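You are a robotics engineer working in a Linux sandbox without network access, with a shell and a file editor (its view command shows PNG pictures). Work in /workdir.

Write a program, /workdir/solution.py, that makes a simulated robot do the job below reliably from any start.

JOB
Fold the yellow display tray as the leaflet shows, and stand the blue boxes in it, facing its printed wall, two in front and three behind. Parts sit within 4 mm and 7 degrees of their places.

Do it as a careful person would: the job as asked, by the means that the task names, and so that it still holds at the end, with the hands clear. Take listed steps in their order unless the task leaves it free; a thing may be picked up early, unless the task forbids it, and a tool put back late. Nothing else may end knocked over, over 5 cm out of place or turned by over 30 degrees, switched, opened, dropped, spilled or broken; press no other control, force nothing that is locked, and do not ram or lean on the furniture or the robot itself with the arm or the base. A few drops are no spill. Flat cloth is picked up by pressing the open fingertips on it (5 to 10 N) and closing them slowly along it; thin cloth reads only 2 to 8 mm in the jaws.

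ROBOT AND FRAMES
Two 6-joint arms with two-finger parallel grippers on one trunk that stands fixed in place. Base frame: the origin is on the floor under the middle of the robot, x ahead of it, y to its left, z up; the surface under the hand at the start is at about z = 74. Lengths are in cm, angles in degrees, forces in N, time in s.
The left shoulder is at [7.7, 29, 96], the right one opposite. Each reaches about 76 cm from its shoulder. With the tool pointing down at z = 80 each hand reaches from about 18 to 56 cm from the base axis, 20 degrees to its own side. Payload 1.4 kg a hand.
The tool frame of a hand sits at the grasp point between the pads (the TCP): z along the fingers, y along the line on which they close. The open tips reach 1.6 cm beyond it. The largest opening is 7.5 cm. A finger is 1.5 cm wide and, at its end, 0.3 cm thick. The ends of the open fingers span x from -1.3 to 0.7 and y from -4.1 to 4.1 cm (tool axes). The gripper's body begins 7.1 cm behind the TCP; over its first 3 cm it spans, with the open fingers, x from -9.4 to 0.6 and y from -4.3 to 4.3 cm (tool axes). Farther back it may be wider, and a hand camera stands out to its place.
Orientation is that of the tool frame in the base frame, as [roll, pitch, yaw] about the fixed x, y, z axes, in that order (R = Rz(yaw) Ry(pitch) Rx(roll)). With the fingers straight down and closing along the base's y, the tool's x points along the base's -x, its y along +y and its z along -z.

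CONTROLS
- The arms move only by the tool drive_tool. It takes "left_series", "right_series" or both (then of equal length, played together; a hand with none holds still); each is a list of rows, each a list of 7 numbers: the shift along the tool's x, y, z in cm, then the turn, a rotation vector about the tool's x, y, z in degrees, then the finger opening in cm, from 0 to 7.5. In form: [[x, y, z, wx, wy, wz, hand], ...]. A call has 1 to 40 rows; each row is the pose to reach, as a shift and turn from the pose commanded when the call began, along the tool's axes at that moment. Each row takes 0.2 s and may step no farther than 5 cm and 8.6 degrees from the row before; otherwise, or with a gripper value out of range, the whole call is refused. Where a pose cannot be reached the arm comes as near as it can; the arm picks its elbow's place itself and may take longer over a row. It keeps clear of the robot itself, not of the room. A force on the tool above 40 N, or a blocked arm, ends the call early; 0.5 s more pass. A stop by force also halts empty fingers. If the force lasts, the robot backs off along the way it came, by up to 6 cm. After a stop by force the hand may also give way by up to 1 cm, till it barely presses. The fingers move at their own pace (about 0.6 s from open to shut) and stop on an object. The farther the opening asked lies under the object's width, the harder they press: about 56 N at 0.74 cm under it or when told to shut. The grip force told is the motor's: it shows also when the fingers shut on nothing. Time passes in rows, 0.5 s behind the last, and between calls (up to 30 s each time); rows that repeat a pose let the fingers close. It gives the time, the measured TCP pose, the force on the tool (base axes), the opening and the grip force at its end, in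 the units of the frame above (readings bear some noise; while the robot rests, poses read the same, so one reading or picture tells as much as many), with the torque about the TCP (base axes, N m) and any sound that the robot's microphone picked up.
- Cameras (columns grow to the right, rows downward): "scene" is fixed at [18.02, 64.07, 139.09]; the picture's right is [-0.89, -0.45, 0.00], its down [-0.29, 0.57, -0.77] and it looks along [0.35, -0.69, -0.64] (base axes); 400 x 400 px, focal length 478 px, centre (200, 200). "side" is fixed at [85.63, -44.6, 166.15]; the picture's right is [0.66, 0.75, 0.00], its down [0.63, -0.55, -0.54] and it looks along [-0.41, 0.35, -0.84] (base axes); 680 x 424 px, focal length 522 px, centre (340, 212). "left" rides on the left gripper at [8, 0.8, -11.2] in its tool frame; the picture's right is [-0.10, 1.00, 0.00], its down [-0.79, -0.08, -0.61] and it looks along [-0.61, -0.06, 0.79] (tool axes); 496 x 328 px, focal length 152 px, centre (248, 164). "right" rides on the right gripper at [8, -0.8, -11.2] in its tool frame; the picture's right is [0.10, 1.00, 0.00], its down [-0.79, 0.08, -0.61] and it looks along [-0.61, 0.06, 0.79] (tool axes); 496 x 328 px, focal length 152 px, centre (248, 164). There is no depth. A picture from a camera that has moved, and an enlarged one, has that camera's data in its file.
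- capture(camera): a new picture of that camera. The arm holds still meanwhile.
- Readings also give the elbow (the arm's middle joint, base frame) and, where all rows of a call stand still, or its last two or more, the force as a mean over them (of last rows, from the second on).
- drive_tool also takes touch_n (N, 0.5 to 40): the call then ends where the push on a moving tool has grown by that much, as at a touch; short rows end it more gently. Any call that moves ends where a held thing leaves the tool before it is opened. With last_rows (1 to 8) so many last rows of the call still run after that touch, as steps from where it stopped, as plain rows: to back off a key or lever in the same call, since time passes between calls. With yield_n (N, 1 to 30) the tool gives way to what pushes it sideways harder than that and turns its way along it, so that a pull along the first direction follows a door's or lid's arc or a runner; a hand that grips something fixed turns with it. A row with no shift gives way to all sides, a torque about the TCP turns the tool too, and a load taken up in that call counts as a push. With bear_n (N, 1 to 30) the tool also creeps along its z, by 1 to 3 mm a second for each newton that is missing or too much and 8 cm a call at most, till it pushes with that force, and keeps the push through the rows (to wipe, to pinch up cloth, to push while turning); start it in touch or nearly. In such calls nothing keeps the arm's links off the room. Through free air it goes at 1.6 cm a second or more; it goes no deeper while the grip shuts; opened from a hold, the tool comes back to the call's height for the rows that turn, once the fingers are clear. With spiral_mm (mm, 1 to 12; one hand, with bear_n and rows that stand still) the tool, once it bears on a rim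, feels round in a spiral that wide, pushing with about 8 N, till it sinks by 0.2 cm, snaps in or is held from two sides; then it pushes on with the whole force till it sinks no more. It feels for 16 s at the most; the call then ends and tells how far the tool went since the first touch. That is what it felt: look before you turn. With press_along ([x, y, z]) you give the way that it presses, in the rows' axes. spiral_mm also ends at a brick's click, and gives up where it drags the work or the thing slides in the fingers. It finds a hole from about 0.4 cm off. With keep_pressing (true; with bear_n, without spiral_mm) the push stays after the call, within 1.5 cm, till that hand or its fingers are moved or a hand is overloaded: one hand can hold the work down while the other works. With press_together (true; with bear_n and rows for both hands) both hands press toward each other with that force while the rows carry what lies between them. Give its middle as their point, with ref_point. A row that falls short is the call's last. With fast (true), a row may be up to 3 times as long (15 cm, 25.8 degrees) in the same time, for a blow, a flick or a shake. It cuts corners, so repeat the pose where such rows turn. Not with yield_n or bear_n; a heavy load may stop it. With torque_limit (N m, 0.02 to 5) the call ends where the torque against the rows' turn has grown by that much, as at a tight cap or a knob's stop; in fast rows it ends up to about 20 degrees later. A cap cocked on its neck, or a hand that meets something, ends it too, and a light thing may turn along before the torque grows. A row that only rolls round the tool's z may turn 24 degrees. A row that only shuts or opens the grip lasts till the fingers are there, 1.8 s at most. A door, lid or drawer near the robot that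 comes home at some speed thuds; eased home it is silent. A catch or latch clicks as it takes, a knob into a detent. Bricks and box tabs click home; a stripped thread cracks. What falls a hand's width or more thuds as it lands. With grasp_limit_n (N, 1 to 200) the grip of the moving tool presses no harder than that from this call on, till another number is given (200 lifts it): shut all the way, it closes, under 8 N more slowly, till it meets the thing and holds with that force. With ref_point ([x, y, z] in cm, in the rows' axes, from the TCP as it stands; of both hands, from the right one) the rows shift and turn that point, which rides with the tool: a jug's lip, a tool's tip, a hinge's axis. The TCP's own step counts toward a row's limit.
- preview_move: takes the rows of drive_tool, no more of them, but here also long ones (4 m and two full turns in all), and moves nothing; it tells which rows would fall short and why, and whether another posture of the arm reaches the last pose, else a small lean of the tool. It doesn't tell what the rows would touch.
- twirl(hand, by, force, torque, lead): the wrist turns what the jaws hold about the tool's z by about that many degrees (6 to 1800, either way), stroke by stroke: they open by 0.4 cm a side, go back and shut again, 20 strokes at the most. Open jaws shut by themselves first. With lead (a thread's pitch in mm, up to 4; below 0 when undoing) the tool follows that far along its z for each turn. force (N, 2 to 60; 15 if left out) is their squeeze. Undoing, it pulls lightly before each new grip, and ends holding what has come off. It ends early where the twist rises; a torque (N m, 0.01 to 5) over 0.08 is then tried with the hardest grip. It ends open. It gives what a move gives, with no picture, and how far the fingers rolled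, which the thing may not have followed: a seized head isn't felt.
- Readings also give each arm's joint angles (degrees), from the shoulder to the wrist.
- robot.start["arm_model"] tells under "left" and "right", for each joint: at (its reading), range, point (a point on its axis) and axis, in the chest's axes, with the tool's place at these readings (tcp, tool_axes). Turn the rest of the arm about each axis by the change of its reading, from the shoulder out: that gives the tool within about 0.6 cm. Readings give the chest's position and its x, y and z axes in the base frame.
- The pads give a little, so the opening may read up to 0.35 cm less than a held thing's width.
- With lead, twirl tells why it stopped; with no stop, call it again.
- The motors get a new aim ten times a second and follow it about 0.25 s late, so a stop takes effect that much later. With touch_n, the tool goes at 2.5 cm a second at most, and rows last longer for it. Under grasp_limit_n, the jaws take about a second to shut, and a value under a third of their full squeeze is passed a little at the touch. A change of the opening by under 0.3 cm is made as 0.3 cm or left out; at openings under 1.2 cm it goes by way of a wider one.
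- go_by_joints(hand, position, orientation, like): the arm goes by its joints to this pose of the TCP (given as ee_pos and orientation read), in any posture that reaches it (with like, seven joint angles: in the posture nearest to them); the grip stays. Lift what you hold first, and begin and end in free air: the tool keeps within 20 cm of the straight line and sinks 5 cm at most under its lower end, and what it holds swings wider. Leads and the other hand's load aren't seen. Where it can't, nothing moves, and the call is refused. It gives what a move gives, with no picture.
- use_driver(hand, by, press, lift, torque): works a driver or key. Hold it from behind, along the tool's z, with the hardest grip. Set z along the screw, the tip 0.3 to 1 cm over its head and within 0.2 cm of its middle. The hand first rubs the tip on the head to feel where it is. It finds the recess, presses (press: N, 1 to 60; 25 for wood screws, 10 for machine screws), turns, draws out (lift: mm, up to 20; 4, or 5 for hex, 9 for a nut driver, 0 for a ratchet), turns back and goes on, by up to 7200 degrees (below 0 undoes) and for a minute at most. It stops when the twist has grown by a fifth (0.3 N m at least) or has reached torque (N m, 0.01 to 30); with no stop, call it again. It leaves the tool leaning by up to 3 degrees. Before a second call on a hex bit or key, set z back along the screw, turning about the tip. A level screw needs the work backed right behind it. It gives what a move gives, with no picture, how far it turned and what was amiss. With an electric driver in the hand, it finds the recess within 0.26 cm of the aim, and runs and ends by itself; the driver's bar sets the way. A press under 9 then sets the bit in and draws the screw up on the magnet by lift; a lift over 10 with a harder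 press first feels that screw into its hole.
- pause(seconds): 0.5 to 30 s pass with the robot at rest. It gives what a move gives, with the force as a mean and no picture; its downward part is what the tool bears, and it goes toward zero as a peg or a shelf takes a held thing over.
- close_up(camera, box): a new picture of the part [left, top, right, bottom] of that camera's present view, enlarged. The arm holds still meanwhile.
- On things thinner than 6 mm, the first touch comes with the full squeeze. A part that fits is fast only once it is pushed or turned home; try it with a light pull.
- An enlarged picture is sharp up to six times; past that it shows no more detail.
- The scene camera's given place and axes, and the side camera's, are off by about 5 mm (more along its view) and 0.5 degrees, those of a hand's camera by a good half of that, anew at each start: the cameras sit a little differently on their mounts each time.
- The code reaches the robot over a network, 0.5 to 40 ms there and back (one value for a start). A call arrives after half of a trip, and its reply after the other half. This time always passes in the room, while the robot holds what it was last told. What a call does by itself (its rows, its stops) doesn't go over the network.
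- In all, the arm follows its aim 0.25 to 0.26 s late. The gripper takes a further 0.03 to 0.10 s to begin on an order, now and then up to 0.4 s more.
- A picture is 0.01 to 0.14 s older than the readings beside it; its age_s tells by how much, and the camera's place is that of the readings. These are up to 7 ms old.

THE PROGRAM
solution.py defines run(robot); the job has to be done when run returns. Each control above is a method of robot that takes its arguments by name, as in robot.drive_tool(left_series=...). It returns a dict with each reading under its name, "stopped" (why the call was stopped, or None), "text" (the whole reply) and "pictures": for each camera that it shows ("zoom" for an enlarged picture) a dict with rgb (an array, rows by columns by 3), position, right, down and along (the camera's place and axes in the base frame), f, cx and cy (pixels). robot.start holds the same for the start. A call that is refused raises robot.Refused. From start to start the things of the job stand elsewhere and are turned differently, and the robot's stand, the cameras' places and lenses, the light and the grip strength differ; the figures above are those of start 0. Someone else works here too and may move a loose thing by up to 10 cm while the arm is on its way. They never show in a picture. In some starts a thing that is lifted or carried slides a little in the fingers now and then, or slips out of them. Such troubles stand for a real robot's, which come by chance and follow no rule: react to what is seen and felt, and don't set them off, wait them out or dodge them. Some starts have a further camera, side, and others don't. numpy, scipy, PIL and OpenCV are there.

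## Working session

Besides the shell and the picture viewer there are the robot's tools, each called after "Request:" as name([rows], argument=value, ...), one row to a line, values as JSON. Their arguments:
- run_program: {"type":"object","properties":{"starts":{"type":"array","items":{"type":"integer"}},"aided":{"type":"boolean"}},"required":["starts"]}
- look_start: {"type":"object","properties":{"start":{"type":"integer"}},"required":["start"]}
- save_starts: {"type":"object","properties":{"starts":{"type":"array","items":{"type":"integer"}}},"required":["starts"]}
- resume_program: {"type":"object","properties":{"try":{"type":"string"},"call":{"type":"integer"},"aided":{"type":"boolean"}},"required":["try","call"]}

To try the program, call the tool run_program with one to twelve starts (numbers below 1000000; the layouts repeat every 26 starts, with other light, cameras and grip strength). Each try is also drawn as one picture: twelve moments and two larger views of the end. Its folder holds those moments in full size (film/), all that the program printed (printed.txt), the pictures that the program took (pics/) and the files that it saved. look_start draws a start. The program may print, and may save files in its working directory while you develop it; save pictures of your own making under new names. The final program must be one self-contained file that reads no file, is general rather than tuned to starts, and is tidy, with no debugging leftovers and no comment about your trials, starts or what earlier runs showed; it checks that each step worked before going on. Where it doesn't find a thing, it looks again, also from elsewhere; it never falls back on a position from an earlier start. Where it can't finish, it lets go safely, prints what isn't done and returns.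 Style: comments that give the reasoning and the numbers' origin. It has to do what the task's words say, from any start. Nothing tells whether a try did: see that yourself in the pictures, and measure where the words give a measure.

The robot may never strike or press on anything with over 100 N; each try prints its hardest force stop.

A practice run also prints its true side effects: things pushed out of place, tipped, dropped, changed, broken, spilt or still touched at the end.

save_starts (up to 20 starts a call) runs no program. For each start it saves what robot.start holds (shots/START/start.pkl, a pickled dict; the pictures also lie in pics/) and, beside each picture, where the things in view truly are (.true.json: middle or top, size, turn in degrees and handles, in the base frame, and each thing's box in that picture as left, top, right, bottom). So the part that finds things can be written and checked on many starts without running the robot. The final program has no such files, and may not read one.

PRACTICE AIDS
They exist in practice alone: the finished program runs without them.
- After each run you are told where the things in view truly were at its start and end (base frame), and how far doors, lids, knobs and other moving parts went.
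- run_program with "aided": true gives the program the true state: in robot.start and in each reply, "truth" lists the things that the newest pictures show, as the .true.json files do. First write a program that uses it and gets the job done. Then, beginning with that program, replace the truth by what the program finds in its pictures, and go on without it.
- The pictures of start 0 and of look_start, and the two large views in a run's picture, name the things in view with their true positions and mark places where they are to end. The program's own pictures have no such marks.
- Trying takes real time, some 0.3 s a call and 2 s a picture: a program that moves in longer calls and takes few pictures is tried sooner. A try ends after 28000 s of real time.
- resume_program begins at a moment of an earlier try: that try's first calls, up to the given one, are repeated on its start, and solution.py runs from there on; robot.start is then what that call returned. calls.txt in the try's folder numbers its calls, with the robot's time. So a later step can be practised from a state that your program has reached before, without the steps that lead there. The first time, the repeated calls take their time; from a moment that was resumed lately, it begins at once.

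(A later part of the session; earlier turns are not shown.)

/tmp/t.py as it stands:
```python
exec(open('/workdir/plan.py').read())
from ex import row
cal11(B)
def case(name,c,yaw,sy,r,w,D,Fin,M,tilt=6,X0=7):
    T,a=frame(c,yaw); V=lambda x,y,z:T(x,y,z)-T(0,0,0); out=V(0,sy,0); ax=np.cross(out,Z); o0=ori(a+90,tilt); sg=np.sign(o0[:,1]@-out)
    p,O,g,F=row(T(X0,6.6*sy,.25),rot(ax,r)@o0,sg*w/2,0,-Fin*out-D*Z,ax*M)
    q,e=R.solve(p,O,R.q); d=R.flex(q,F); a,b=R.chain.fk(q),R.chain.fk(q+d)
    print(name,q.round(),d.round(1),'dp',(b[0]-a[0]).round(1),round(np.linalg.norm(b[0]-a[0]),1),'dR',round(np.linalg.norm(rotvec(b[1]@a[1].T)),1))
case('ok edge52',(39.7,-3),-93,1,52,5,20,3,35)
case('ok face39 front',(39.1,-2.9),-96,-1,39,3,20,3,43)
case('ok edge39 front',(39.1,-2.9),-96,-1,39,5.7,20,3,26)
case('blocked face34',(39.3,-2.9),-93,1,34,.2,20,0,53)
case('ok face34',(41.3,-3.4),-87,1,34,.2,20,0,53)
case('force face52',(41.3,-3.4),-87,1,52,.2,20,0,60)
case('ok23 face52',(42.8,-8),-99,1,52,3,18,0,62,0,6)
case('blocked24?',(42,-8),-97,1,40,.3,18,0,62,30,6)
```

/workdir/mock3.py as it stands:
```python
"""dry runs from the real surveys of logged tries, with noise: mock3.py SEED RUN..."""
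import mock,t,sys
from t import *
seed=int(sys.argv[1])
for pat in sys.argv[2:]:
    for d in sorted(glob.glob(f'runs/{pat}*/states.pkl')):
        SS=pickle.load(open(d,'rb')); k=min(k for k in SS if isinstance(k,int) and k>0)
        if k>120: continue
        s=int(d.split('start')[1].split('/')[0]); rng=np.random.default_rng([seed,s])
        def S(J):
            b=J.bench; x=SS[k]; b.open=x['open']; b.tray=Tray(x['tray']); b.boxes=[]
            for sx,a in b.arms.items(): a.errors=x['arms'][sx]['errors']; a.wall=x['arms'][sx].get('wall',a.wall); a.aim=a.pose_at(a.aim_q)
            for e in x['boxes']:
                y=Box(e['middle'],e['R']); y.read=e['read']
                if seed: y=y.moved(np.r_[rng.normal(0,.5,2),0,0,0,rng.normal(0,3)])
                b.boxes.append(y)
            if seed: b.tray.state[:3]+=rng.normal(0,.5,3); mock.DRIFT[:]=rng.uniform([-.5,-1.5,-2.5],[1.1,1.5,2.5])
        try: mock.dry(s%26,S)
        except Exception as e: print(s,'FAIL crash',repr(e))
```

```bash
cd /workdir && cat prog/p5.py && cat prog/p4.py
```

```text
# ---------------------------------------------------------------- the job

class Job:
    def __init__(self, robot):
        self.refused = robot.Refused
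        self.bench = Bench(robot)
        self.porter = Porter(self.bench)
        self.folder = Folder(self.bench, self.porter)

    def let_go(self):
        """Set down what the hands hold, unload and open them, and take them clear. The working
        hand goes before the one that pins the tray, and one that is hemmed in gets another turn."""
        bench = self.bench
        arms = sorted(bench.arms.values(), key=lambda arm: arm.now.p[2], reverse=True)
        for arm in arms * 2:
            with contextlib.suppress(Trouble, self.refused):
                while arm.holds_box and arm.aim.p[2] > TABLE_Z + 1:
                    height = arm.now.p[2]
                    bench.body.move({arm: [arm.aim.raised(-0.6)]}, step=0.3)
                    if arm.blocked and arm.now.p[2] > height - 0.3:
                        break
                if arm.aim.p[2] < OVER_BOXES - 0.5 or arm.width > arm.aim.gap + 1:
                    gap = min(7.5, arm.width + 1.2) if arm.width > 0.1 else 0.0
                    bench.body.move({arm: [arm.now._replace(gap=arm.aim.gap)]
                                     + [arm.now._replace(gap=gap)] * 3})
                    bench.rise(arm)
        with contextlib.suppress(Trouble, self.refused):
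            bench.park(*arms)

    def look_anew(self):
        self.bench.count_boxes()
        for sx in SIDES:
            if not self.bench.tray.locked[Tray.ENDS[sx][0]]:
                self.folder.look(sx)
        if self.bench.tray.closed:
            self.porter.inspect(self.bench.arms[1])

    def until(self, what, done, step, tries):
        """Repeat a step till it is done. After any trouble, let go and look at everything anew."""
        why, unsure = "it did not hold", False
        for left in range(tries, -1, -1):
            try:
                if unsure:
                    self.look_anew()
                    unsure = False
                if done():
                    return
                if left:
                    step()
            except (Trouble, self.refused) as trouble:
                why, unsure = str(trouble), True
                print(f"{what}: {why}; looking again")
                self.let_go()
        raise Trouble(f"{what} and all after it: {why}")

    def fold(self):
        folder, tray = self.folder, self.bench.tray

        def with_room(step, *sides):
            return lambda: (folder.make_room(), step(*sides))

        for sx in SIDES:
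            self.until("creasing an end flap", lambda: folder.flap_height(sx) > 1.45,
                       with_room(folder.bend_flap, sx), 8)
        for sy in SIDES:
            self.until("raising a long wall", lambda: folder.wall_stands(sy),
                       with_room(folder.raise_wall, sy), 16)
        for sx, sy in itertools.product((-1, 1), repeat=2):
            self.until("folding an ear in", lambda: tray.state[Tray.EARS[sx, sy]] > 70,
                       with_room(folder.turn_ear, sx, sy), 5)
        for sx in SIDES:
            self.until("locking an end wall", lambda: tray.locked[Tray.ENDS[sx][0]],
                       with_room(folder.close_end, sx), 5)

    def misfit(self, box, index):
        """How far a box is from a place, as a share of the 4 mm and 7 degrees allowed."""
        place = self.bench.place(index)
        return max(np.linalg.norm((box.middle - place.middle)[:2]) / 0.4,
                   abs(wrap(box.yaw - place.yaw, 360 if box.read > 0.7 else 180)) / 7,
                   0 if box.standing else np.inf)

    def next_place(self):
        """The place whose box is farthest askew, else the first empty one in the leaflet's order.
        Part of what is allowed is kept as a margin for the measurement. It shrinks as a box is set
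        down again and again, and once a box has passed, so that noise does not call it back."""
        wanting = {}
        for index in range(len(PLACES)):
            box = min(self.bench.boxes, key=lambda box: self.misfit(box, index))
            misfit = self.misfit(box, index)
            if misfit > {1: 0.5, 2: 0.55, 3: 0.65}.get(box.placings, 0.75):
                wanting[index] = misfit if misfit < 7 else 0  # 7: half the way to the next place
            else:
                box.placings = 0
        return max(wanting, key=wanting.get, default=None)

    def fill_next(self):
        bench, porter, index = self.bench, self.porter, self.next_place()
        if not bench.packed:
            porter.inspect(bench.arms[1])
        place = bench.place(index)
        loose = [box for box in bench.boxes
                 if all(self.misfit(box, i) > 3 for i in range(len(PLACES)) if i != index)]
        box = min(loose, key=lambda box: (box not in bench.packed, not box.standing,
                                          np.linalg.norm(box.middle - place.middle)))

        def goals():  # a box too far out to read its name is brought nearer first
            return [bench.place(index)] if box.read or box.looks != 1 else []

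        if not porter.carry(box, goals):
            porter.set_aside(box, footprint([]))

    def run(self):
        self.bench.survey()
        self.fold()
        self.until("standing the boxes in the tray", lambda: self.next_place() is None,
                   self.fill_next, 40)
        self.bench.park(*self.bench.arms.values())


def run(robot):
    job = Job(robot)
    try:
        job.run()
        print("Done: the tray is locked and the five boxes stand in their places.")
    except (Trouble, robot.Refused) as trouble:
        print(f"Not done: {trouble}")
        job.let_go()
# ---------------------------------------------------------------- folding

def finger_at(point, R, side, gap, force=(0, 0, 0), moment=(0, 0, 0), width=None, edge=0.0):
    """The pose that puts one finger's end at a point and loads it there: the finger that lies
    toward side. width is the jaws' true opening where card holds them apart."""
    width = gap if width is None else width
    lever = np.sign(R[:, 1] @ side) * width / 2 * R[:, 1] + edge * R[:, 0]
    return Pose(point - lever, R, gap, np.r_[force, np.cross(lever, force) + moment])


def end_way(*points):
    """Poses of the finger nearer the tray's middle, from (distance beyond the end's crease, height,
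    roll, opening, force outward, force upward). 0.2 cm more allow for the finger's thickness."""
    return [finger_at(np.array([END_X[0] + out + 0.2, 0, up]), facing(90, 5, roll), -X, gap,
                      (push_out, 0, push_up))
            for out, up, roll, gap, push_out, push_up in points]


class Folder:
    """The folding moves, all written for the right hand in the tray's frame and mirrored.

    A crease springs back to about 0.6 * (its largest angle - 15), so whatever has to stand by
    itself is folded to 150 degrees or more first."""

    ACROSS = facing(90, 6)   # jaws along the tray; the slight tilt sets the pads' corners down
    ALONG = facing(180, 6)   # jaws across the tray
    CORNER = 0.45            # from the middle of a finger's end to that corner

    # Ways round an end wall, for end_way. Against the bent flap's edge, which rides up the finger,
    # then up and in along an arc so wide that the finger never drags toward the creases, and back:
    LIFT = [(12.5, 2.5, 35, 0, 0, 0), (12.5, 0.7, 35, 0, 0, 0), (9.3, 0.8, 38, 0, -0.5, 0),
            (7.2, 1.3, 38, 0, -2, 0.5), (6.5, 2.6, 38, 0, -1.5, 1.5), (6.4, 5, 38, 0, -1.5, 1.5),
            (5, 7, 38, 0, -1.5, 1), (2.6, 8.3, 38, 0, -1.5, 0), (-0.5, 8.7, 38, 0, -1.5, 0),
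            (3.6, 7.6, 38, 0, 0, 0), (5.2, 6.2, 38, 4.6, 0, 0), (4.3, 5.5, 38, 4.6, 0, 0)]
    RAISE = [(2.4, 6.7, 38, 4.6, -1, 0), (1.1, 7, 38, 4.6, -1, 0), (0.2, 7.1, 38, 4.6, -1.5, 0)]
    # The uncreased top is stiffer than the inner wall's crease. It gives first to a finger that
    # starts close by and slides away from it:
    BREAK = [(-1, 7.1, 38, 4.6, -2, -1), (-2.3, 6.4, 35, 4.6, -2, -2)]
    # It then rolls the inner wall down, while the other finger comes to back the outer wall:
    ROLL = [(-2.8, 5.6, 30, 4.6, -1.5, -2), (-3.2, 4.2, 18, 4.4, -1, -3), (-3.2, 2.2, 0, 3.7, 0, -2)]
    # An end that is curled already is raised by the other finger, and held so for the roll:
    AGAIN = [(1.5, 8.2, 38, 7.4, 0, 0), (-2, 8.1, 38, 7.4, 0, 0), (-4, 8.2, 38, 7.4, -1.5, 1),
             (-5.4, 7.9, 38, 6.8, -3, 0), (-3.4, 6.5, 40, 4.2, -3, 0), (-2.9, 5.2, 35, 3.4, -3, -2),
             (-3.2, 3.9, 18, 3.5, -2.5, -3), (-3.2, 2.2, 0, 3.5, 0, -2)]
    # The jaws shut low down and rise meanwhile, which keeps the tabs from jamming on the floor:
    SQUEEZE = ([(-2.4, 1.4, 0, 2.8, 0, -1)] * 2 + [(-1.9, 1.6, 2, 2.2, 0, 0)] * 2
               + [(-1.4, 1.9, 4, 1.6, 0, 0.5)] * 2 + [(-0.85, 2.3, 2, 0.9, 0, 1)] * 2
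               + [(-0.55, 2.5, 0, 0.3, 0, 0)] * 4)
    # If they jam all the same, a roll of the shut jaws lifts the inner wall against the outer one:
    UNJAM = [(-1, 2.6, 12, 0.3, 0, 1)] * 4 + [(-0.55, 2.5, 0, 0.3, 0, 0)] * 3

    def __init__(self, bench, porter):
        self.bench, self.porter, self.body, self.arms = bench, porter, bench.body, bench.arms
        self.jammed = False  # whether a long wall was last found too low to be gathered
        self.wrung, self.pressed = Counter(), Counter()  # how often each long wall was, by its side

    @property
    def tray(self):
        return self.bench.tray

    def move(self, sx, poses, **how):
        self.body.move({self.arms[sx]: [self.tray.pose(sx, pose) for pose in poses]}, **how)

    def travel(self, sx, pose):
        """Go up from wherever the hand is, across above everything, and down to a pose."""
        arm, goal = self.arms[sx], self.tray.pose(sx, pose)
        if arm.aim.p[2] < TABLE_Z + 6.5:
            self.bench.rise(arm)
        self.body.travel({arm: goal.raised(max(0, OVER_BOXES - goal.p[2]))})
        if goal.p[2] < OVER_BOXES:
            self.body.move({arm: [goal]}, step=2.0)

    def reaches(self, sx, pose, room=5.0):
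        return self.arms[sx].reaches(self.tray.pose(sx, pose), room=room)

    def lag(self, sx):
        """Where the fingertips are, from where they were sent, in the mirrored tray's frame."""
        arm = self.arms[sx]
        return (arm.now.p - arm.aim.p) @ self.tray.R * [sx, 1, 1]

    def finger(self, sx, side, edge=0.0):
        """Where the end of the finger that lies toward side is, in the mirrored tray's frame."""
        hand = self.arms[sx].now
        return max((self.tray.local(hand.p + hand.R @ [edge, s * hand.gap / 2, 0]) * [sx, 1, 1]
                    for s in SIDES), key=lambda end: end @ side)

    def look(self, sx, *change):
        """Look at the tray, and at whether a box has been put in the way. A panel's angle shows
        only from beyond its edge, so the camera goes out over both corners of one end."""
        arm, bench, views = self.arms[sx], self.bench, []
        if arm.aim.p[2] < TABLE_Z + 6.5:
            bench.rise(arm)
        corners = [Pose(np.array([17.0, -1.5, 14.2]), facing(130, 22)),
                   Pose(np.array([15.2, 14.3, 14.3]), facing(175, 22, -15))]
        frame = self.tray if self.at_home(2) else Tray(HOME)
        for pose in sorted((frame.pose(sx, corner) for corner in corners),
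                           key=lambda pose: -np.trace(pose.R.T @ arm.aim.R)):
            self.body.travel({arm: pose})
            views.append(self.body.look(arm))
        bench.see_tray(views, *change)
        if find_boxes(views, self.elbow_room(), self.tray, bench.boxes, 1):
            bench.count_boxes()

    def elbow_room(self):
        return footprint([self.tray.point(part) for part in ELBOW_ROOM])

    def at_home(self, slack=1.0):
        """The last term is for the front wall's right end, where the hand comes nearest the beam."""
        off = self.tray.state[:3] - HOME
        return max(*np.abs(off) / [1.2, 2.0, 3.0], -(off[0] + 0.12 * off[2]) / 0.9) < slack

    def make_room(self):
        """See that the tray is at home, with no box in the hands' way."""
        for attempt in range(6):
            if self.at_home(1 if 0 < attempt < 3 else 2):
                self.porter.clear(self.elbow_room())
                return
            self.slide_home()
        raise Trouble("the tray would not slide")

    def slide_home(self):
        """Both hands press on the card and draw it along: the pads grip it better than it grips
        the table. To turn it they have to be far apart, on the end walls where those lie flat."""
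        start = self.tray.state
        stages = [Tray(np.r_[start[:3] + t * (HOME - start[:3]), start[3:]])
                  for t in np.linspace(0, 1, 9)]
        swept = footprint([part for stage in stages for part in stage.parts()])
        self.porter.clear(distance_map(swept) < 1.5)
        nears = (-4, -1, 2) if start[Tray.WALLS[-1]] < 5 else (-1, 2)
        paths = {}
        for sx, arm in self.arms.items():
            out = 14.0 if start[Tray.ENDS[sx][0]] < 10 else 7.0
            ways = ([stage.pose(sx, Pose(np.array([out, near, 0.3]), facing(90, tilt, 10)))
                     for stage, tilt in zip(stages, np.linspace(first, 5, 9))]
                    for near in nears for first in (5, 15, 25, 35, 45, -5, -15))
            way = next((way for way in ways if arm.reaches(way[0].raised(11), *way)), None)
            if not way:
                raise Trouble("the tray is out of reach")
            run = way[-1].p - way[0].p
            drag = np.r_[3 * run / max(np.linalg.norm(run), 0.7) - 8 * Z, 0, 0, 0]
            paths[arm] = ([way[0].raised(11), way[0].raised(1.5), way[0],
                           way[0]._replace(load=drag * [0, 0, 1, 0, 0, 0])]
                          + [pose._replace(load=drag) for pose in way[1:]] + [way[-1]] * 2)
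        low = [arm for arm in paths if arm.aim.p[2] < OVER_BOXES - 1]
        if low:
            self.bench.rise(*low)
        self.body.travel({arm: path[0] for arm, path in paths.items()})
        self.body.move({arm: path[1:2] for arm, path in paths.items()}, step=2.0)
        self.body.move({arm: path[2:] for arm, path in paths.items()}, step=0.7)
        self.bench.rise(*paths)
        self.look(1)

    def hold(self, sx, x, y, push=20, lean=15):
        """Pin the card to the table with shut fingers, unless they do so already."""
        arm = self.arms[sx]
        pose = Pose(np.array([x, y, 0.3]), facing(90, 5, lean))
        if arm.aim.load[2] < -10 and np.linalg.norm(arm.aim.p - self.tray.pose(sx, pose).p) < 1:
            return
        self.travel(sx, pose.raised(1.5))
        self.move(sx, [pose, pose._replace(load=np.r_[-push * Z, 0, 0, 0])], step=0.7)

    def pinch_up(self, sx, crease, out, R, length, angle, roll, stiffness, grip=12):
        """Lift a panel that lies too low to get a finger under. One finger pins the card just
        inside the crease, the other is drawn against the panel's edge, and the hand rolls about
        the first. stiffness (N cm a radian) is the moment that the roll is given. Returns whether
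        the panel stayed between the jaws."""
        arm, axis = self.arms[sx], np.cross(out, Z)
        pin, span = crease - 0.9 * out, length * cos(angle) + 0.9
        gap = min(7.4, span + 0.8)
        heel = 4.0 if angle < 4 else 0.0  # N on the outer finger, lest it ride over the edge

        def at(point, turn, gap, force=(0, 0, 0), moment=0.0, width=None):
            return finger_at(point, rot(axis, turn) @ R, -out, gap, force, moment * axis, width,
                             self.CORNER)

        def pinned():
            return self.finger(sx, -out, self.CORNER) * [1, 1, 0] + CARD * Z

        down = -(20 + heel) * Z
        self.travel(sx, at(pin + 1.5 * Z, -2, gap))
        self.move(sx, [at(pin, -2, gap), at(pin, -2, gap, down, -heel * gap)], step=0.8)
        self.move(sx, [at(pin, -2, 0.0, down, -heel * span, span)] * 6, grip=grip)
        width = arm.width
        if width < span - 1.6:  # more than a slip of the pinning finger: the other missed the edge
            roll = 0
        else:
            while not self.reaches(sx, at(pin, roll, 0.0, width=width), 6) and roll > 10:
                roll -= 1
            self.move(sx, [at(pin, r, 0.0, (-3 * out - 20 * Z) * np.interp(angle + r, [30, 60], [1, 0.7]),
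                              stiffness * np.radians(min(r + 2, 0.4 * (angle + r) + 7)), width)
                           for r in np.linspace(0, roll, 8)], turn=4.0)
        # Opening while rolling back, still pinning, lets the panel go without shoving the tray.
        width, pin = arm.width, pinned()
        gaps = np.linspace(width, min(7.4, max(width + 2.5, span - 0.5)), 6)
        self.move(sx, [at(pin, r, g, -8 * Z) for r, g in zip(np.linspace(roll, roll / 2, 6), gaps)][1:],
                  turn=7.0)
        pin = pinned()
        self.move(sx, [at(pin, roll / 2, gaps[-1]), at(pin + Z, roll / 2, gaps[-1]),
                       at(pin + 7 * Z, 0, gaps[-1])], step=2.0)
        return roll > 0 and width > 3.8

    def flap_height(self, sx):
        """How high the underside of an end flap's free edge is."""
        return self.tray.end_parts(sx)[2][4:, 2].min()

    def bend_flap(self, sx):
        """Crease an end flap while the blank is flat, so that a finger can get under it later.
        Bent much past 55 degrees, its crease would grow too soft to break the top's."""
        inner = Tray.ENDS[sx][2]
        angle = max(0, self.tray.state[inner])
        crease = np.array([16.9, 0, CARD])
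        held = self.pinch_up(sx, crease, X, self.ACROSS, 5.6, angle, 52 - 1.2 * angle, 35)
        self.look(sx, [inner], 22 if held else max(angle, 7))

    def wall_stands(self, sy):
        """One press leaves a wall at up to 86 degrees, the second at 90: too close to tell by sight.
        The end wall drags it 3 degrees back, and under 84 its ears stand in the way of the top."""
        return self.pressed[sy] >= 2 and self.tray.state[Tray.WALLS[sy]] > 85

    def raise_wall(self, sy):
        """Take a long wall one stage further, with the right hand while the left one holds."""
        wall = Tray.WALLS[sy]
        angle = max(0, self.tray.state[wall])
        # The fingers are wedges that widen away from the robot: the back wall must pass them.
        self.hold(-1, 8.3, -2.5 if sy > 0 else 1)
        if angle < 26 or self.jammed and angle < 45:
            self.jammed = False
            # Pressed down, the tips creep toward the robot, which is away from the back crease.
            crease = np.array([7, sy * WALL_Y + 0.5 * (sy > 0), CARD])
            roll, grip = (28, 15) if angle < 4 else (52, 12)  # an uncreased wall is stiffer
            self.pinch_up(1, crease, sy * Y, self.ALONG, WALL, angle, roll, 55, grip)
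            self.look(1, [wall], angle + 13)
        elif angle < 62 - 3 * self.wrung[sy]:  # a fingertip on a lower wall would slew the tray
            self.wring_wall(sy, angle)
            self.look(1, [wall], angle if self.jammed else 65)
        else:
            self.press_wall_over(sy, angle)
            self.pressed[sy] += 1
            ears = [Tray.EARS[sx, sy] for sx in SIDES]  # the end flaps push them out
            self.look(1, [wall] + ears, (88, -30, -30))

    def wring_wall(self, sy, angle):
        """Gather a half-raised wall upright between the jaws and roll it on, up to 140 degrees."""
        arm, out, crease = self.arms[1], sy * Y, np.array([7, sy * WALL_Y, CARD / 2])
        axis = np.cross(out, Z)
        gap, rise = min(7.4, WALL * cos(angle) + 2), 0.4 * WALL * (1 - sin(angle))

        def at(inside, up, roll, gap, push=0.0):
            return finger_at(crease - inside * out + (up + CARD / 2) * Z, rot(axis, roll) @ self.ALONG,
                             -out, gap, -push * Z, edge=self.CORNER)

        def astride(roll, height, share=1.0, gap=0.6):
            moment = share * 55 * np.radians(0.4 * (roll + 88) + 7) * axis
            return finger_at(crease + height * rot(axis, roll) @ Z, rot(axis, roll) @ self.ALONG,
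                             -out, gap, moment=moment, width=0, edge=self.CORNER)

        # The wall's edge sticks to the pad and lifts the hand, which must not hold it down.
        self.travel(1, at(0.9, 2, 0, gap))
        self.move(1, [at(0.9, 0, 0, gap), at(0.9, 0, 0, gap, 12)]
                  + [at(0.5, *stage) for stage in zip(
                      np.linspace(0, rise, 8), (4, 8, 10, 10, 10, 8, 6, 4),
                      np.linspace(gap - 1.5, 0.6, 8), (12, 10, 8, 6, 4, 2, 0, 0))]
                  + [at(0.5, rise, 4, 0.6)] * 2)
        self.jammed = arm.width > 1.5
        if self.jammed:
            self.move(1, [at(0.9, rise, 0, gap)] * 4 + [at(0.9, 7, 0, gap)])
            return
        self.wrung[sy] += 1
        height = np.clip(self.tray.local(arm.now.p)[2] - 0.5, 1.3, 2.5)
        roll = next((r for r in range(55, 20, -1) if self.reaches(1, astride(r, height))), 20)
        self.move(1, [astride(r, height) for r in np.linspace(4, roll, 9)], turn=6.0)
        self.move(1, [astride(roll + t * (-8 - roll), height, 1 - t) for t in np.linspace(0, 1, 9)]
                  + [astride(-8, height, 0, 2.5)] * 2 + [astride(-8, 7, 0, 2.5)], step=2.0, turn=8.0)

    def press_wall_over(self, sy, angle):
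        """Push a standing wall on to 150 degrees with a fingertip, so that it comes back upright.
        From 137 degrees on its ears bear on the end flaps, which takes some 20 N more."""
        out, crease, radius = sy * Y, np.array([6, sy * WALL_Y, CARD / 2]), 4.4
        last, lead = 150 if angle < 78 else 153, np.zeros(3)

        def at(turn, moment=0.0, shift=np.zeros(3)):
            along, push = out * cos(turn) + Z * sin(turn), Z * cos(turn) - out * sin(turn)
            force = moment / radius * (push - 0.3 * along)  # the downward part holds the tray
            return finger_at(crease + radius * along - CARD / 2 * push + shift, self.ALONG, out, 3.2,
                             force, edge=self.CORNER)

        self.travel(1, at(angle - 17, 0, 3 * Z))
        self.move(1, [at(angle - 17)])
        for turn in (95, 110, 122, 134, 142, 146, last):
            moment = 55 * np.radians(min(turn - angle, 0.4 * turn + 7))
            self.move(1, [at(turn, moment * np.interp(turn, [134, 148], [0.6, 1.6]), lead)])
            lead = lead - 0.7 * out * (out @ (self.lag(1) + lead))  # keeps the tip on its arc
        self.move(1, [at(turn, 0.67 * max(0, turn - 83)) for turn in np.linspace(last, 75, 8)[1:]]
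                  + [at(75, 0, 4 * Z)], step=1.5)

    def turn_ear(self, sx, sy):
        """Take an ear by its end from above and swing it to 162 degrees."""
        arm, ear = self.arms[sx], Tray.EARS[sx, sy]
        radius, height = (5.2, 2.4) if sy < 0 else (5.4, 2.7)
        crease = np.array([EAR_X, sy * WALL_Y, CARD / 2 + height])

        def at(turn, gap=0.0, bent=0.0, hand_turn=None):
            hand_turn = turn if hand_turn is None else hand_turn
            load = np.r_[0, 0, -1.0 * (gap == 0 and turn > 40), 0, 0, -sy * 8 * np.radians(bent)]
            return Pose(crease + radius * rot(Z, -sy * turn) @ X,
                        facing(90 + sy * (90 - hand_turn)), gap, load)

        # The swinging gripper overhangs the tray's middle, so the other hand holds far out.
        self.hold(-sx, 14.0 if self.tray.state[Tray.ENDS[-sx][0]] < 15 else 7.8, -0.6)
        angle = self.tray.state[ear]
        # One finger goes down behind the ear and sweeps it to where the wrist can turn.
        behind = crease + 4.8 * rot(Z, -sy * max(angle - 32, -58)) @ X
        for first in np.arange(max(0, angle), 88, 2):
            wide = finger_at(behind, at(first).R, sy * Y, 6.5)
            if self.reaches(sx, wide, 3):
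                break
        self.travel(sx, wide.raised(4))
        self.move(sx, [wide, at(max(angle, first - 10), 3, hand_turn=first)] + [at(first)] * 9, grip=15)
        # Once it is over the card, an ear hardly shows. If it is lost, the next try starts farther in.
        expected = 84
        for stage in (np.linspace(max(first, 15), 90, 6), (105, 120, 140, 162)):
            self.move(sx, [at(turn, bent=0.4 * turn + 9) for turn in stage])
            if not 0.1 < arm.width < 0.8:
                expected = min(first + 35, 65)
                break
        self.move(sx, [at(turn, bent=max(0, turn - 80)) for turn in np.linspace(stage[-1], 85, 7)]
                  + [at(83, 2.5)] * 3 + [at(83, 2.5).raised(6)])
        self.look(sx, [ear], expected)

    def break_top(self, sx):
        """Raise an end and crease its top. That works from 6.3 to 7.6 cm over the lowest crease,
        so the finger is steered to the middle of that span as it comes in."""
        crease, radius, lead = np.array([END_X[0], 0, CARD / 2]), 6.95, 0.0
        self.travel(sx, *end_way(self.LIFT[0]))
        self.move(sx, end_way(*self.LIFT))
        for pose in end_way(*self.RAISE):
            aim = pose.p + lead * (pose.p - crease) / radius
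            self.move(sx, [pose._replace(p=aim)])
            lead -= 0.7 * (np.linalg.norm((self.finger(sx, -X) - crease)[::2]) - radius)
        self.move(sx, [pose.raised(lead) for pose in end_way(*self.BREAK)])

    def roll_in(self, sx):
        """Raise an end, roll its inner wall over the ears and squeeze it against the outer one."""
        arm = self.arms[sx]
        if self.tray.state[Tray.ENDS[sx][1:]].sum() < 55:
            self.break_top(sx)
            self.move(sx, end_way(*self.ROLL))
        else:
            self.travel(sx, *end_way(self.AGAIN[0]))
            self.move(sx, end_way(*self.AGAIN))
        self.move(sx, end_way(*self.SQUEEZE))
        if arm.width > 1.2:
            self.move(sx, end_way(*self.UNJAM))
        caught = 0.6 < arm.width < 1.3  # three layers of card and the play between them
        if caught:
            self.lever_home(sx)
        self.body.move({arm: [arm.now._replace(gap=arm.aim.gap)] * 2})  # unload before letting go
        height = self.tray.local(arm.now.p)[2]
        self.move(sx, end_way(*[(-2, height, 0, 3.5, 0, 0)] * 2, (-2, 12, 0, 3.5, 0, 0)))
        self.look(sx, Tray.ENDS[sx], (90, 75, 105) if caught else (50, 50, 55))

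    def lever_home(self, sx):
        """Pinch the doubled wall just under its top and roll the hand inward. The outer finger
        rocks on the wall's edge, so the inner one drives the inner wall down into its slots."""
        depth, thick, grip = 1.2, 0.9, 28

        def at(roll, gap=0.0, push=0.0, up=0.0):
            tip = np.array([END_X[0] - 0.8, 0, WALL - depth - thick * sin(roll) + up])
            return finger_at(tip, facing(90, 5, -roll), -X, gap, -push * Z, -grip * depth * bool(roll) * Y,
                             gap or thick + depth * sin(roll))

        self.move(sx, [at(0, 1.6, up=-1.6)] * 2 + [at(0, 1.6)] * 2)
        self.move(sx, [at(0, 1.6, up=-self.lag(sx)[2])])
        self.move(sx, [at(0)] * 5, grip=grip)
        # Easing off in between lets tabs that bear on the floor slip on to their slots.
        for roll, push in ((5, 10), (10, 15), (15, 18), (20, 18), (25, 18), (20, 0), (25, 18)):
            self.move(sx, [at(roll, push=push)], turn=3.0)
            if self.clicks() >= 2:
                break

    def close_end(self, sx):
        """Raise an end wall, roll its inner wall over the ears and press the tabs home."""
        end, ears = Tray.ENDS[sx], [Tray.EARS[sx, sy] for sy in SIDES]
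        for sy in SIDES:
            if self.tray.state[Tray.EARS[sx, sy]] < 70 and self.tray.state[end[0]] < 15:
                self.turn_ear(sx, sy)
        self.hold(-sx, 5.9, -0.6, 14, 21)
        if self.tray.state[end[0]] < 80:
            self.roll_in(sx)
        if self.tray.state[end[0]] < 15:  # ears that stand out over it wedge an end wall down
            self.tray.state[ears] = np.minimum(self.tray.state[ears], 65)
        elif self.tray.state[end[0]] >= 80:
            if self.press_home(sx):
                held = end + ears + list(Tray.WALLS.values()) * int(self.tray.locked.any())
                self.tray.state[held], self.tray.locked[held] = 89.2, True  # the walls lean a little
            self.look(sx)

    def press_home(self, sx):
        """Press on an end wall's top, a little harder each time, to seat its tabs. The fingers'
        ends lie across the wall, which is the way that they slip off least."""
        arm = self.arms[sx]
        top = Pose(np.array([END_X[0] - 0.35, 0, 5.5]), facing(180), 1.5)
        self.travel(sx, top.raised(4))
        self.move(sx, [top.raised(0.8)])
        lead = np.zeros(3)
        for push in (4, 9, 14, 18, 21, 24, 27, 29):
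            lead = (lead - 0.7 * (self.lag(sx) + lead)) * [1, 1, 0]
            self.move(sx, [top._replace(p=top.p + lead, load=np.r_[-push * Z, 0, 0, 0])], step=0.4)
            if self.lag(sx)[2] < -0.8 or push >= 24 and self.clicks() >= 2:
                break
        self.bench.rise(arm)
        return self.clicks() >= 2

    def clicks(self):
        """The tabs that have clicked since the last end was locked; an end has two."""
        locked = sum(self.tray.locked[Tray.ENDS[sx][0]] for sx in SIDES)
        return self.body.heard.count("click") - 2 * locked
```

```bash
cd /workdir && export OMP_NUM_THREADS=1 OPENBLAS_NUM_THREADS=1 && (timeout 550 python3 mock3.py 1 '08[0-6]' 096 > m1.txt 2>&1 & timeout 550 python3 mock3.py 2 '08[0-6]' 096 > m2.txt 2>&1; wait); wc -l m1.txt m2.txt; grep -h -E 'FAIL|!' m1.txt m2.txt | cut -c1-400; awk 'length>120' solution.py | wc -l; grep -n -i -E 'start[0-9]|run [0-9]|trial|debug|truth|open\(|pickle' solution.py
```

```text
   33 m1.txt
   33 m2.txt
   66 total
0
187:    """One arm: what it reads, how that differs from the truth, and what it was last told."""
794:                trials = np.tile(tray.state, (1 + len(angles), 1))
795:                trials[1:, places] = angles
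796:                tray.state = max(np.unique(np.where(self.locked, guess, trials), axis=0), key=score)
```

```bash
cd /workdir && cat prog/p3.py
```

```text
# ---------------------------------------------------------------- the bench

# Where the tray is folded: near enough for the wrists to roll over both long walls, far enough
# for the hand cameras to stay off the robot's stand.
HOME = np.array([36.5, -1.5, -94.0])
# What the hands sweep below a box's height while they fold, in the tray's frame.
ELBOW_ROOM = [strip(-24, 15.5, 24, 15.5), strip(-36, 7.5, 36, 7.5) + 4 * Y]
OVER_BOXES = TABLE_Z + 11.5  # fingertips this high pass over everything on the table

# Views for the right hand, mirrored for the left: x, distance from the middle, z, heading,
# tilt, roll. They move every joint widely, and the first three cover that side of the table.
LOOKS = [(36, 28, 92, 20, 0, 0), (49, 29, 91, 0, 15, 0), (47, 16, 88, 85, 5, -10),
         (44, 8, 86, 90, 10, -30), (40, 10, 93, 15, 10, 0), (37, 6, 86, 0, 32, 0),
         (40, 2, 86, -40, 10, 10), (39, 10, 86, 0, 5, 30), (40, 16, 86, 0, 8, -15)]


def distance_map(mask):
    """Each cell's distance from the nearest cell of a mask on the table's map."""
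    return CELL * cv2.distanceTransform((mask == 0).astype(np.uint8), cv2.DIST_L2, 5)


def footprint(parts):
    return fill(MAP.shape, [cells(part) for part in parts]) > 0


class Bench:
    """What is known of the table, the tray and the boxes, and the looks that keep it true."""

    def __init__(self, robot):
        self.body = Body(robot)
        self.arms = self.body.arms
        self.tray = Tray([*MAP.mean((0, 1))[:2], -90])
        self.boxes = []
        self.open = np.zeros(MAP.shape[:2], bool)  # where bare table or the flat blank was seen

    def rise(self, *arms):
        """Take the push off, then go straight up. A loaded arm is a bent spring: let go of what
        it leans on, it would strike the table."""
        self.body.move({arm: [arm.now._replace(gap=arm.aim.gap)] for arm in arms})
        paths = {}
        for arm in arms:
            up = arm.aim.raised(max(0, OVER_BOXES - arm.aim.p[2]))
            inward = (arm.chain.points[0] - up.p) * [1, 1, 0]
            ways = [up._replace(p=up.p + share * inward) for share in (0, 0.05, 0.1, -0.05, 0.2)]
            way = next((pose for pose in ways if arm.reaches(pose, room=0.5)), up)
            paths[arm] = [arm.aim.toward(up, 0.2), way]
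        self.body.move(paths, step=2.0)

    def park(self, *arms):
        goals = {arm: Pose(np.array([30.0, -38 * arm.sx, 92]), facing(0)) for arm in arms}
        goals = {arm: goal for arm, goal in goals.items() if np.linalg.norm(arm.aim.p - goal.p) > 2}
        low = [arm for arm in goals if arm.aim.p[2] < OVER_BOXES - 0.5]
        if low:
            self.rise(*low)
        if goals:
            self.body.travel(goals)

    def reach_over(self, arm, pose):
        """Go to a pose in free air, with the other arm out of the way."""
        self.park(self.arms[-arm.sx])
        if arm.aim.p[2] < min(OVER_BOXES, pose.p[2]) - 1.5:
            self.rise(arm)
        self.body.travel({arm: pose})

    def tour(self, looks):
        views = []
        for sx, arm in self.arms.items():
            for x, out, z, heading, tilt, roll in looks:
                pose = Pose(np.array([x, -sx * out, z], float), facing(sx * heading, tilt, sx * roll))
                if arm.reaches(pose):
                    self.reach_over(arm, pose)
                    views.append(self.body.look(arm))
        return views

    def survey(self):
        """Calibrate the arms on the blank, map the table and find the boxes."""
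        self.park(*self.arms.values())
        for _ in range(3):  # the views disagree if the blank is moved meanwhile
            views = self.tour(LOOKS)
            self.tray = Tray([*MAP.mean((0, 1))[:2], -90])
            self.tray.search(views[1::3], np.arange(-90, 90, 5))
            if calibrate(self.body, views, self.tray):
                break
            for arm in self.arms.values():
                arm.errors = np.zeros(18)
        else:
            raise Trouble("the flat blank was not found")
        for arm in self.arms.values():
            arm.aim = arm.pose_at(arm.aim_q)
        green = sum(view.kind_at(view.pixels(MAP)) == GREEN for view in views) >= 2
        near = distance_map(np.pad(green | footprint(self.tray.parts()), 20)) < 7
        self.open = (distance_map(~near) >= 7)[20:-20, 20:-20]  # with what the boxes hide
        self.open &= MAP[..., 0] > STAND[0]
        for arm in self.arms.values():
            arm.wall = np.percentile(MAP[0, green.argmax(1), 1][green.any(1)], 70)
        self.count_boxes(views)

    def count_boxes(self, views=None):
        """Find all five boxes; those that are still where they were keep what is known of them."""
        for looks in (LOOKS[:3], LOOKS[3:], LOOKS):
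            views = views or self.tour(looks)
            self.see_tray(views[2::3])
            kept = [box for box in self.boxes if box not in self.packed and box.is_in(views)]
            if self.tray.closed:
                views.append(self.look_into_tray(self.arms[-1]))
                kept += standing_in(self.tray, views[-1])
                for view in views:
                    view.tray = self.tray
            self.boxes = kept + find_boxes(views, self.open, self.tray, kept, len(PLACES) - len(kept))
            if len(self.boxes) == len(PLACES):
                return
            views = None
        raise Trouble(f"only {len(self.boxes)} boxes were found")

    @property
    def packed(self):
        return [box for box in self.boxes if self.tray.covers(box.middle)]

    def see_tray(self, views, *change, whole_rim=False):
        """Follow the tray in these views, or else look for it from elsewhere. The boxes in it
        hide some of it, and go where it goes."""
        tray, before, boxes = self.tray, Tray(self.tray.state), self.packed
        hidden = [box.corners(0.5) for box in boxes]
        if not tray.follow([view.without(hidden) for view in views], *change):
            if not tray.follow([view.without(hidden) for view in self.tour(LOOKS[2:5:2])], *change):
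                raise Trouble("the tray was lost from sight")
        if whole_rim:
            views[0].origin = views[0].origin - tray.refine(views[0].without(hidden)) * Z
        for box in boxes:
            box.middle, box.R = tray.point(before.local(box.middle)), tray.R @ before.R.T @ box.R

    def look_into_tray(self, arm):
        """A view of the closed tray's whole rim. The boxes are measured against that, so that
        the camera's own errors cancel."""
        poses = (self.tray.pose(arm.sx, Pose(np.array([0, 2.3 - tilt / 17, 12]), facing(90, tilt), 7.5))
                 for tilt in range(0, 41, 5))
        self.reach_over(arm, next((pose for pose in poses if arm.reaches(pose)), arm.aim))
        view = self.body.look(arm)
        self.see_tray([view], whole_rim=True)
        return view

    def place(self, index):
        return Box.resting(self.tray.point((*PLACES[index], 0)), self.tray.yaw, floor=CARD)


# ---------------------------------------------------------------- moving boxes

class Grasp(namedtuple("Grasp", "arm p R width")):
    """A hand's pose in a box's frame, and the box's width between the jaws."""

    def on(self, box, gap=0.0):
        return Pose(box.middle + box.R @ self.p, box.R @ self.R, gap)

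    def holding(self, hand):
        R = hand.R @ self.R.T
        return Box(hand.p - R @ self.p, R)


class Porter:
    """Plans and makes the moves of boxes."""

    # A carried box's distance from other things, and the room left for it to slide down in the
    # fingers: as wanted, and as the least that will do where the arm cannot go so high.
    ROOMS = ((1.4, 1.4), (1.2, 0))

    def __init__(self, bench):
        self.bench, self.body = bench, bench.body
        self.leads = {}  # by arm and place in the tray: how far to aim off, from earlier misses

    def obstacles(self, box):
        others = [other.corners() for other in self.bench.boxes if other is not box]
        points = cloud(self.bench.tray.parts() + others)
        return points[points[:, 2] > TABLE_Z + 0.6]

    def opening(self, grasp, box):
        """In the tray the rows stand 2.5 cm apart, which leaves the fingers little room."""
        return min(7.5, grasp.width + (1.1 if self.bench.tray.covers(box.middle) else 2.2))

    def fits(self, grasp, box, obstacles):
        """Whether the open hand has room at a box. Between boxes in the tray the fingers' thin
        ends will do, which take 1.1 cm less a side: a neighbour just leans away for a moment."""
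        spare = 2.2 * (box.standing and self.bench.tray.covers(box.middle))
        pose = grasp.on(box, self.opening(grasp, box) - spare)
        return self.has_room(grasp.arm, pose, obstacles) and grasp.arm.reaches(self.over(pose))

    @staticmethod
    def has_room(arm, pose, obstacles):
        """The balls fit the fingers' ends closely. They leave the gripper's corners uncovered, and
        2.4 cm of the camera's housing, which is the last ball."""
        balls = hand_balls(pose)
        margin = np.where((pose.p - balls[:, :3]) @ pose.R[:, 2] < 7, 0.1, 1.2)
        heights = balls[:, 2] - balls[:, 3] - TABLE_Z
        return (heights.min() > 0.2 and heights[-1] > 2.4 and arm.reaches(pose)
                and (cdist(balls[:, :3], obstacles).min(1) > balls[:, 3] + margin).all())

    def grasps(self, box, obstacles):
        """The ways to take a box. A standing one is held 1.8 cm under its top, with the fingers
        leaning only as far as it takes to reach it. A fallen one is held at its middle, so that it
        does not swing, and best aslant, so that a quarter turn stands it up."""
        if box.standing:
            height, tilts, flips = BOX[2] / 2 - 1.8, (0, 15, 30, 42, 52), (0,)
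        else:
            height, tilts, flips = 0.4, (45, 52, 38, 90, 75, 105, 60, 120, 135), (0, 180)
        found = []
        for tilt, flip, turn in itertools.product(tilts, flips, (0, 180, 90, 270)):
            R = facing(turn, tilt) @ rot(Z, flip)
            found += [Grasp(arm, height * Z + R[:, 2], R, BOX[0 if turn % 180 else 1])
                      for arm in self.bench.arms.values()]
        return [grasp for grasp in found if self.fits(grasp, box, obstacles)]

    @staticmethod
    def over(pose):
        return pose.raised(max(4, OVER_BOXES - pose.p[2]))

    def route(self, grasp, box, goal, obstacles, rooms=ROOMS):
        """The hand's poses from over a box to over its goal, as low as the way allows, or None."""
        arm, start, end = grasp.arm, grasp.on(box), grasp.on(goal)
        if not self.fits(grasp, goal, obstacles) or goal.distance(obstacles).min() < 0.4:
            return None

        def heading(pose):  # counted from the arm's own direction, as the last joint's stops are
            radial = turn_between(Z, X, pose.p - arm.chain.points[0])
            return radial + wrap(turn_between(Z, Y, pose.R[:, 1]) - radial)

        turn = heading(end) - heading(start)
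        unturned = end._replace(R=rot(Z, -turn) @ end.R)
        level = [start.toward(unturned, t) for t in np.linspace(0, 1, 13)]
        level = [pose._replace(R=rot(Z, turn * i / 12) @ pose.R, load=np.r_[BOX_WEIGHT * Z, 0, 0, 0])
                 for i, pose in enumerate(level)]

        def clear(pose, margin, slide):
            held = grasp.holding(pose)
            return (held.distance(obstacles + slide * Z).min() >= margin
                    and held.corners()[:, 2].min() > TABLE_Z + 0.5 and self.has_room(arm, pose, obstacles))

        # Go no higher than it takes to pass over the table, a wall or a box: one that slips out
        # low stays upright. A box that is nearly in its place is barely lifted.
        nudge = np.abs(goal.corners() - box.corners()).max() < 2
        for room in ((0, 0.5),) * int(nudge) + rooms:
            lifts = sum(room) + 0.3 + np.array([0, RIM, CARD + BOX[2]])
            least = [next((lift for lift in lifts if clear(pose.raised(lift), *room)), lifts[-1])
                     for pose in level]
            way = [pose.raised(max(least[max(0, i - 1):i + 2])) for i, pose in enumerate(level)]
            if all(clear(pose, *room) for pose in way):
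                return way
        return None

    def plan(self, box, goals):
        """The first of the goals that the box can be carried to, with the grasp for it."""
        obstacles = self.obstacles(box)
        grasps = self.grasps(box, obstacles)
        for goal in goals if grasps else ():
            inside = self.bench.tray.covers(goal.middle)
            for room, grasp in itertools.product(self.ROOMS, grasps):
                slim = grasp.width == BOX[1] and -grasp.R[2, 2] > cos(35)  # as the tray needs it
                if (slim or not inside) and self.route(grasp, box, goal, obstacles, (room,)):
                    return grasp, goal
        return None

    def spots(self, box, keep_out):
        """Free spots on the table, the nearest first, and those last that would hinder folding."""
        bench = self.bench
        others = footprint([other.corners() for other in bench.boxes if other is not box])
        edge = distance_map(~bench.open)
        out = np.min([np.linalg.norm((MAP - arm.chain.points[0])[..., :2], axis=-1)
                      for arm in bench.arms.values()], 0)
        free = ((edge > 4.5) & (np.roll(edge, -10, 0) > 4.5)  # the hand overhangs toward the leaflet
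                & (MAP[..., 1] > bench.arms[1].wall + 12.5) & (out > 21)  # and turns in a 10.5 cm circle
                & (distance_map(others) > 6)
                & (distance_map(keep_out | footprint(bench.tray.parts())) > 4.2))
        hinders = distance_map(footprint([Tray(HOME).point(part) for part in ELBOW_ROOM])) < 6
        cost = (np.linalg.norm(MAP - box.middle, axis=-1) + 80 * hinders * (not bench.tray.locked[3])
                + 2 * np.abs(out - np.clip(out, 22, 47)))  # the span of an upright hand
        spots, cost = MAP[::3, ::3][free[::3, ::3]], cost[::3, ::3][free[::3, ::3]]
        return spots[np.argsort(cost)]

    def waiting_places(self, box, keep_out):
        """Places from which one hand can later take the box straight into the tray."""
        obstacles = self.obstacles(box)
        for spot in self.spots(box, keep_out)[:400]:
            arm = self.bench.arms[1 if spot[1] < HOME[1] else -1]
            radial = turn_between(Z, X, spot - arm.chain.points[0])
            for heading in radial + arm.sx * np.array([0, 30, -30, 60, -60, 90]):
                hands = (Pose(spot + 5.5 * Z, facing(heading, tilt), 6) for tilt in (0, 15, 30))
                if any(self.has_room(arm, hand, obstacles) and arm.reaches(hand.raised(10.5), room=8)
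                       for hand in hands):
                    yield Box.resting(spot, heading + 90 + 90 * arm.sx)

    def places_between(self, box):
        """Places well nearer the middle, where either arm can take the box on."""
        obstacles = self.obstacles(box)
        spots = sorted(self.spots(box, footprint([]))[::4], key=lambda spot: abs(spot[1]))
        for spot, turn in itertools.product(spots[:30], (0, 45, -45, 90, -90)):
            place = Box.resting(spot, turn, box.R)
            if (abs(spot[1]) < abs(box.middle[1]) - 8
                    and len({grasp.arm for grasp in self.grasps(place, obstacles)}) == 2):
                yield place

    def places_for_fallen(self, box, keep_out):
        """Places for a fallen box, a quarter turn nearer to standing. After them come places where
        it would lie across an arm's direction, which gives the wrist most room for that turn."""
        spots, top = self.spots(box, keep_out)[::4], box.R[:, 2]
        axes = [np.cross(top, Z)] if top[2] > -0.5 else [*box.R.T[:2], *-box.R.T[:2]]
        for spot, turn, axis in itertools.product(spots[:60], (0, 45, -45, 90, -90), axes):
            yield Box.resting(spot, turn, rot(axis, 90) @ box.R)
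        for spot, arm, side in itertools.product(spots, self.bench.arms.values(), SIDES):
            out = (spot - arm.chain.points[0]) * [1, 1, 0]
            place = Box.resting(spot, turn_between(Z, top, side * np.cross(Z, out)), box.R)
            if 25 < np.linalg.norm(out) < 42 and any(
                    grasp.R[2, 2] < -0.6 for grasp in self.grasps(place, self.obstacles(box))):
                yield place

    def measure(self, box, view):
        """Update a box from a near view; returns whether it is there."""
        box.looks += 1
        view.tray = self.bench.tray if self.bench.tray.closed else None
        if box.R[2, 2] < -0.5:  # whether it stands on its head is judged anew
            box.R = box.R @ rot(X, 180)
        seen = box.measured([view], 1.2)
        named = box.standing and (seen.share > 0.4 and seen.by_name(view) or box.by_name(view))
        if not named and seen.share < 0.55:
            return False
        seen = named or (seen if box.standing else seen.by_print(view))
        if box.standing and not seen.read and seen.name_contrast(view) < 6:  # a name gives 40 or more
            seen.R = seen.R @ rot(X, 180)
        box.middle, box.R, box.read = seen.middle, seen.R, seen.read
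        return True

    def approach(self, box, goals):
        """Hover over a box until a look from there confirms the plan for it."""
        for _ in range(5):
            plan = self.plan(box, goals())
            if not plan:
                return None
            arm = plan[0].arm
            hover = self.over(plan[0].on(box, 7.5))
            self.bench.reach_over(arm, hover)
            before = Box(box.middle, box.R)
            if not self.measure(box, self.body.look(arm)):
                raise Trouble("a box is not where it was")
            if np.abs(box.corners() - before.corners()).max() < 1.0 and next(iter(goals()), None):
                return plan
        raise Trouble("a box could not be measured")

    def lower(self, arm, pose):
        self.body.move({arm: [pose]})
        if arm.blocked:
            raise Trouble("something is in the hand's way")

    def carry(self, box, goals):
        """Take a box to the first of goals() that can be reached; returns whether there was one."""
        plan = self.approach(box, goals)
        way = plan and self.route(plan[0], box, plan[1], self.obstacles(box))
        if not way:
            return False
        grasp, goal = self.pick(plan[0], box), plan[1]
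        arm, body, tray = grasp.arm, self.body, self.bench.tray
        place = tray.local(goal.middle)
        lead = self.leads.setdefault((arm, *place.round()), np.zeros(3))
        body.move({arm: way[:1]}, step=1.5)
        body.move({arm: way[1:] + way[-1:]}, step=2.5, turn=8.0)
        self.check_hold(grasp)
        try:
            self.put(grasp, Box(goal.middle + tray.R @ lead, goal.R))
        except Trouble:  # back to where it stood, which is the one place known to be free
            self.check_hold(grasp)
            body.move({arm: way[::-1]}, step=2.0, turn=8.0)
            raise
        box.middle, box.R = goal.middle, goal.R
        if box in self.bench.packed:
            box.placings += 1
            self.inspect(arm)
            lead[:2] += np.clip((place - tray.local(box.middle))[:2] / 2, -0.2, 0.2)
        elif not self.measure(box, body.look(arm)):
            raise Trouble("a box did not stay where it was put")
        return True

    def pick(self, grasp, box):
        """Close the jaws on a box; returns the grasp as it came out."""
        arm, pose = grasp.arm, grasp.on(box, self.opening(grasp, box))
        self.body.move({arm: [pose.raised(3.8)] * 2}, step=2.0)
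        self.body.settle(arm, 0.25)
        self.lower(arm, pose)
        self.body.move({arm: [pose._replace(gap=0.0)] * 6}, grip=BOX_GRIP)
        self.check_hold(grasp)
        hand = arm.now  # the jaws centre and square the box; the rest of their error stays in the hold
        off = pose.R @ ((hand.p - pose.p) @ pose.R * [1, 0, 1])
        return grasp._replace(p=grasp.p + off @ box.R, R=grasp.R @ rot(Y, rotvec(pose.R.T @ hand.R)[1]))

    def put(self, grasp, goal):
        """Set down a box that is held over its goal. It is let go just before it touches: pressed
        against the floor, it would jump aside."""
        arm, view, inside = grasp.arm, self.body.look(grasp.arm), self.bench.tray.covers(goal.middle)
        if inside and self.bench.tray.has_moved(view):
            raise Trouble("the tray is not where it was")
        pose = self.as_held(grasp, view).on(goal)._replace(load=arm.aim.load)
        foot = (goal.middle * [1, 1, 0] + TABLE_Z * Z - pose.p) @ pose.R
        self.body.move({arm: [pose.raised(arm.aim.p[2] - pose.p[2] - 0.2)]})
        self.body.settle(arm, 0.35 if inside else 1.0, foot)
        self.lower(arm, pose.raised(0.25))
        self.body.settle(arm, 0.08 if inside else 0.25, foot)
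        self.check_hold(grasp)
        opened = Pose(pose.p, pose.R, self.opening(grasp, goal))
        self.body.move({arm: [arm.aim._replace(gap=opened.gap)] * 3})
        self.body.move({arm: [opened.raised(3.5)] + [self.over(opened)._replace(gap=7.5)] * 3})

    def inspect(self, arm):
        view = self.bench.look_into_tray(arm)
        if not all([self.measure(box, view) for box in self.bench.packed]):
            raise Trouble("a box in the tray is not where it was")

    @staticmethod
    def check_hold(grasp):
        if not -0.6 < grasp.arm.width - grasp.width < 0.5:
            raise Trouble("a box is not in the jaws")

    @staticmethod
    def as_held(grasp, view):
        """The grasp as the hand's camera shows it: the box may sit farther back in the fingers
        than planned, or have slid down. From leaning fingers its whole outline shows and tells
        both. From upright ones there is only the name on its top, which either one shifts the same
        way: up to 0.3 cm of that is taken as the grasp's own error, the rest as a slide."""
        hand, box = view.hand, grasp.holding(view.hand)
        side, slides = hand.R[:, 1], np.arange(0, 3, 0.7)
        back, off = np.cross(Z, side), np.zeros(3)
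        if box.standing and -hand.R[2, 2] < cos(10):
            ways = np.array([back, side, -Z])
            found = max((fit(lambda x: [box.corners() + x @ ways], [0, 0, slide], [0.25, 0.1, 1],
                             [view], BLUE, 0.8) for slide in slides),
                        key=lambda found: found.share - abs(found.x[2]) / 50)
            if found.share > 0.65:
                off = (found.x * [1, 0, 1]) @ ways
        elif box.standing:
            names = (box.moved(np.r_[-slide * Z, 0, 0, 0]).by_name(view) for slide in slides)
            named = next(filter(None, names), box)
            sight = named.middle + BOX[2] / 2 * Z - view.origin
            slope = sight @ back / sight[2]
            shift = (named.middle - box.middle) @ (back - slope * Z)
            error = np.clip(shift, -0.6, 0.3) * (shift < 0.6)
            off = error * back - max(shift - error, 0) / slope * Z
        return grasp._replace(p=grasp.p - off @ box.R)

    def set_aside(self, box, keep_out):
        """Take a box to a place where it can wait. Failing that, hand it on toward the other arm,
        or else take away a neighbour that may hem the hand in."""
        def places():
            return (self.waiting_places if box.standing else self.places_for_fallen)(box, keep_out)

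        if self.carry(box, places) or self.carry(box, lambda: self.places_between(box)):
            return
        around = np.linalg.norm((MAP - box.middle)[..., :2], axis=-1) < 14  # a hand's span and a box
        for other in sorted(self.bench.boxes, key=lambda other: box.distance(other.middle))[1:]:
            if (other.standing and (footprint([other.corners()]) & around).any()
                    and self.carry(other, lambda: self.waiting_places(other, keep_out | around))):
                return
        raise Trouble("a box cannot be moved from where it is")

    def clear(self, keep_out):
        """Set aside every box that stands on these cells of the map."""
        for _ in range(2 * len(PLACES)):
            boxes = [box for box in self.bench.boxes if (footprint([box.corners()]) & keep_out).any()]
            if not boxes:
                return
            self.set_aside(max(boxes, key=lambda box: (bool(self.grasps(box, self.obstacles(box))),
                                                       box.middle[0])), keep_out)
        raise Trouble("boxes remain in the way")
```

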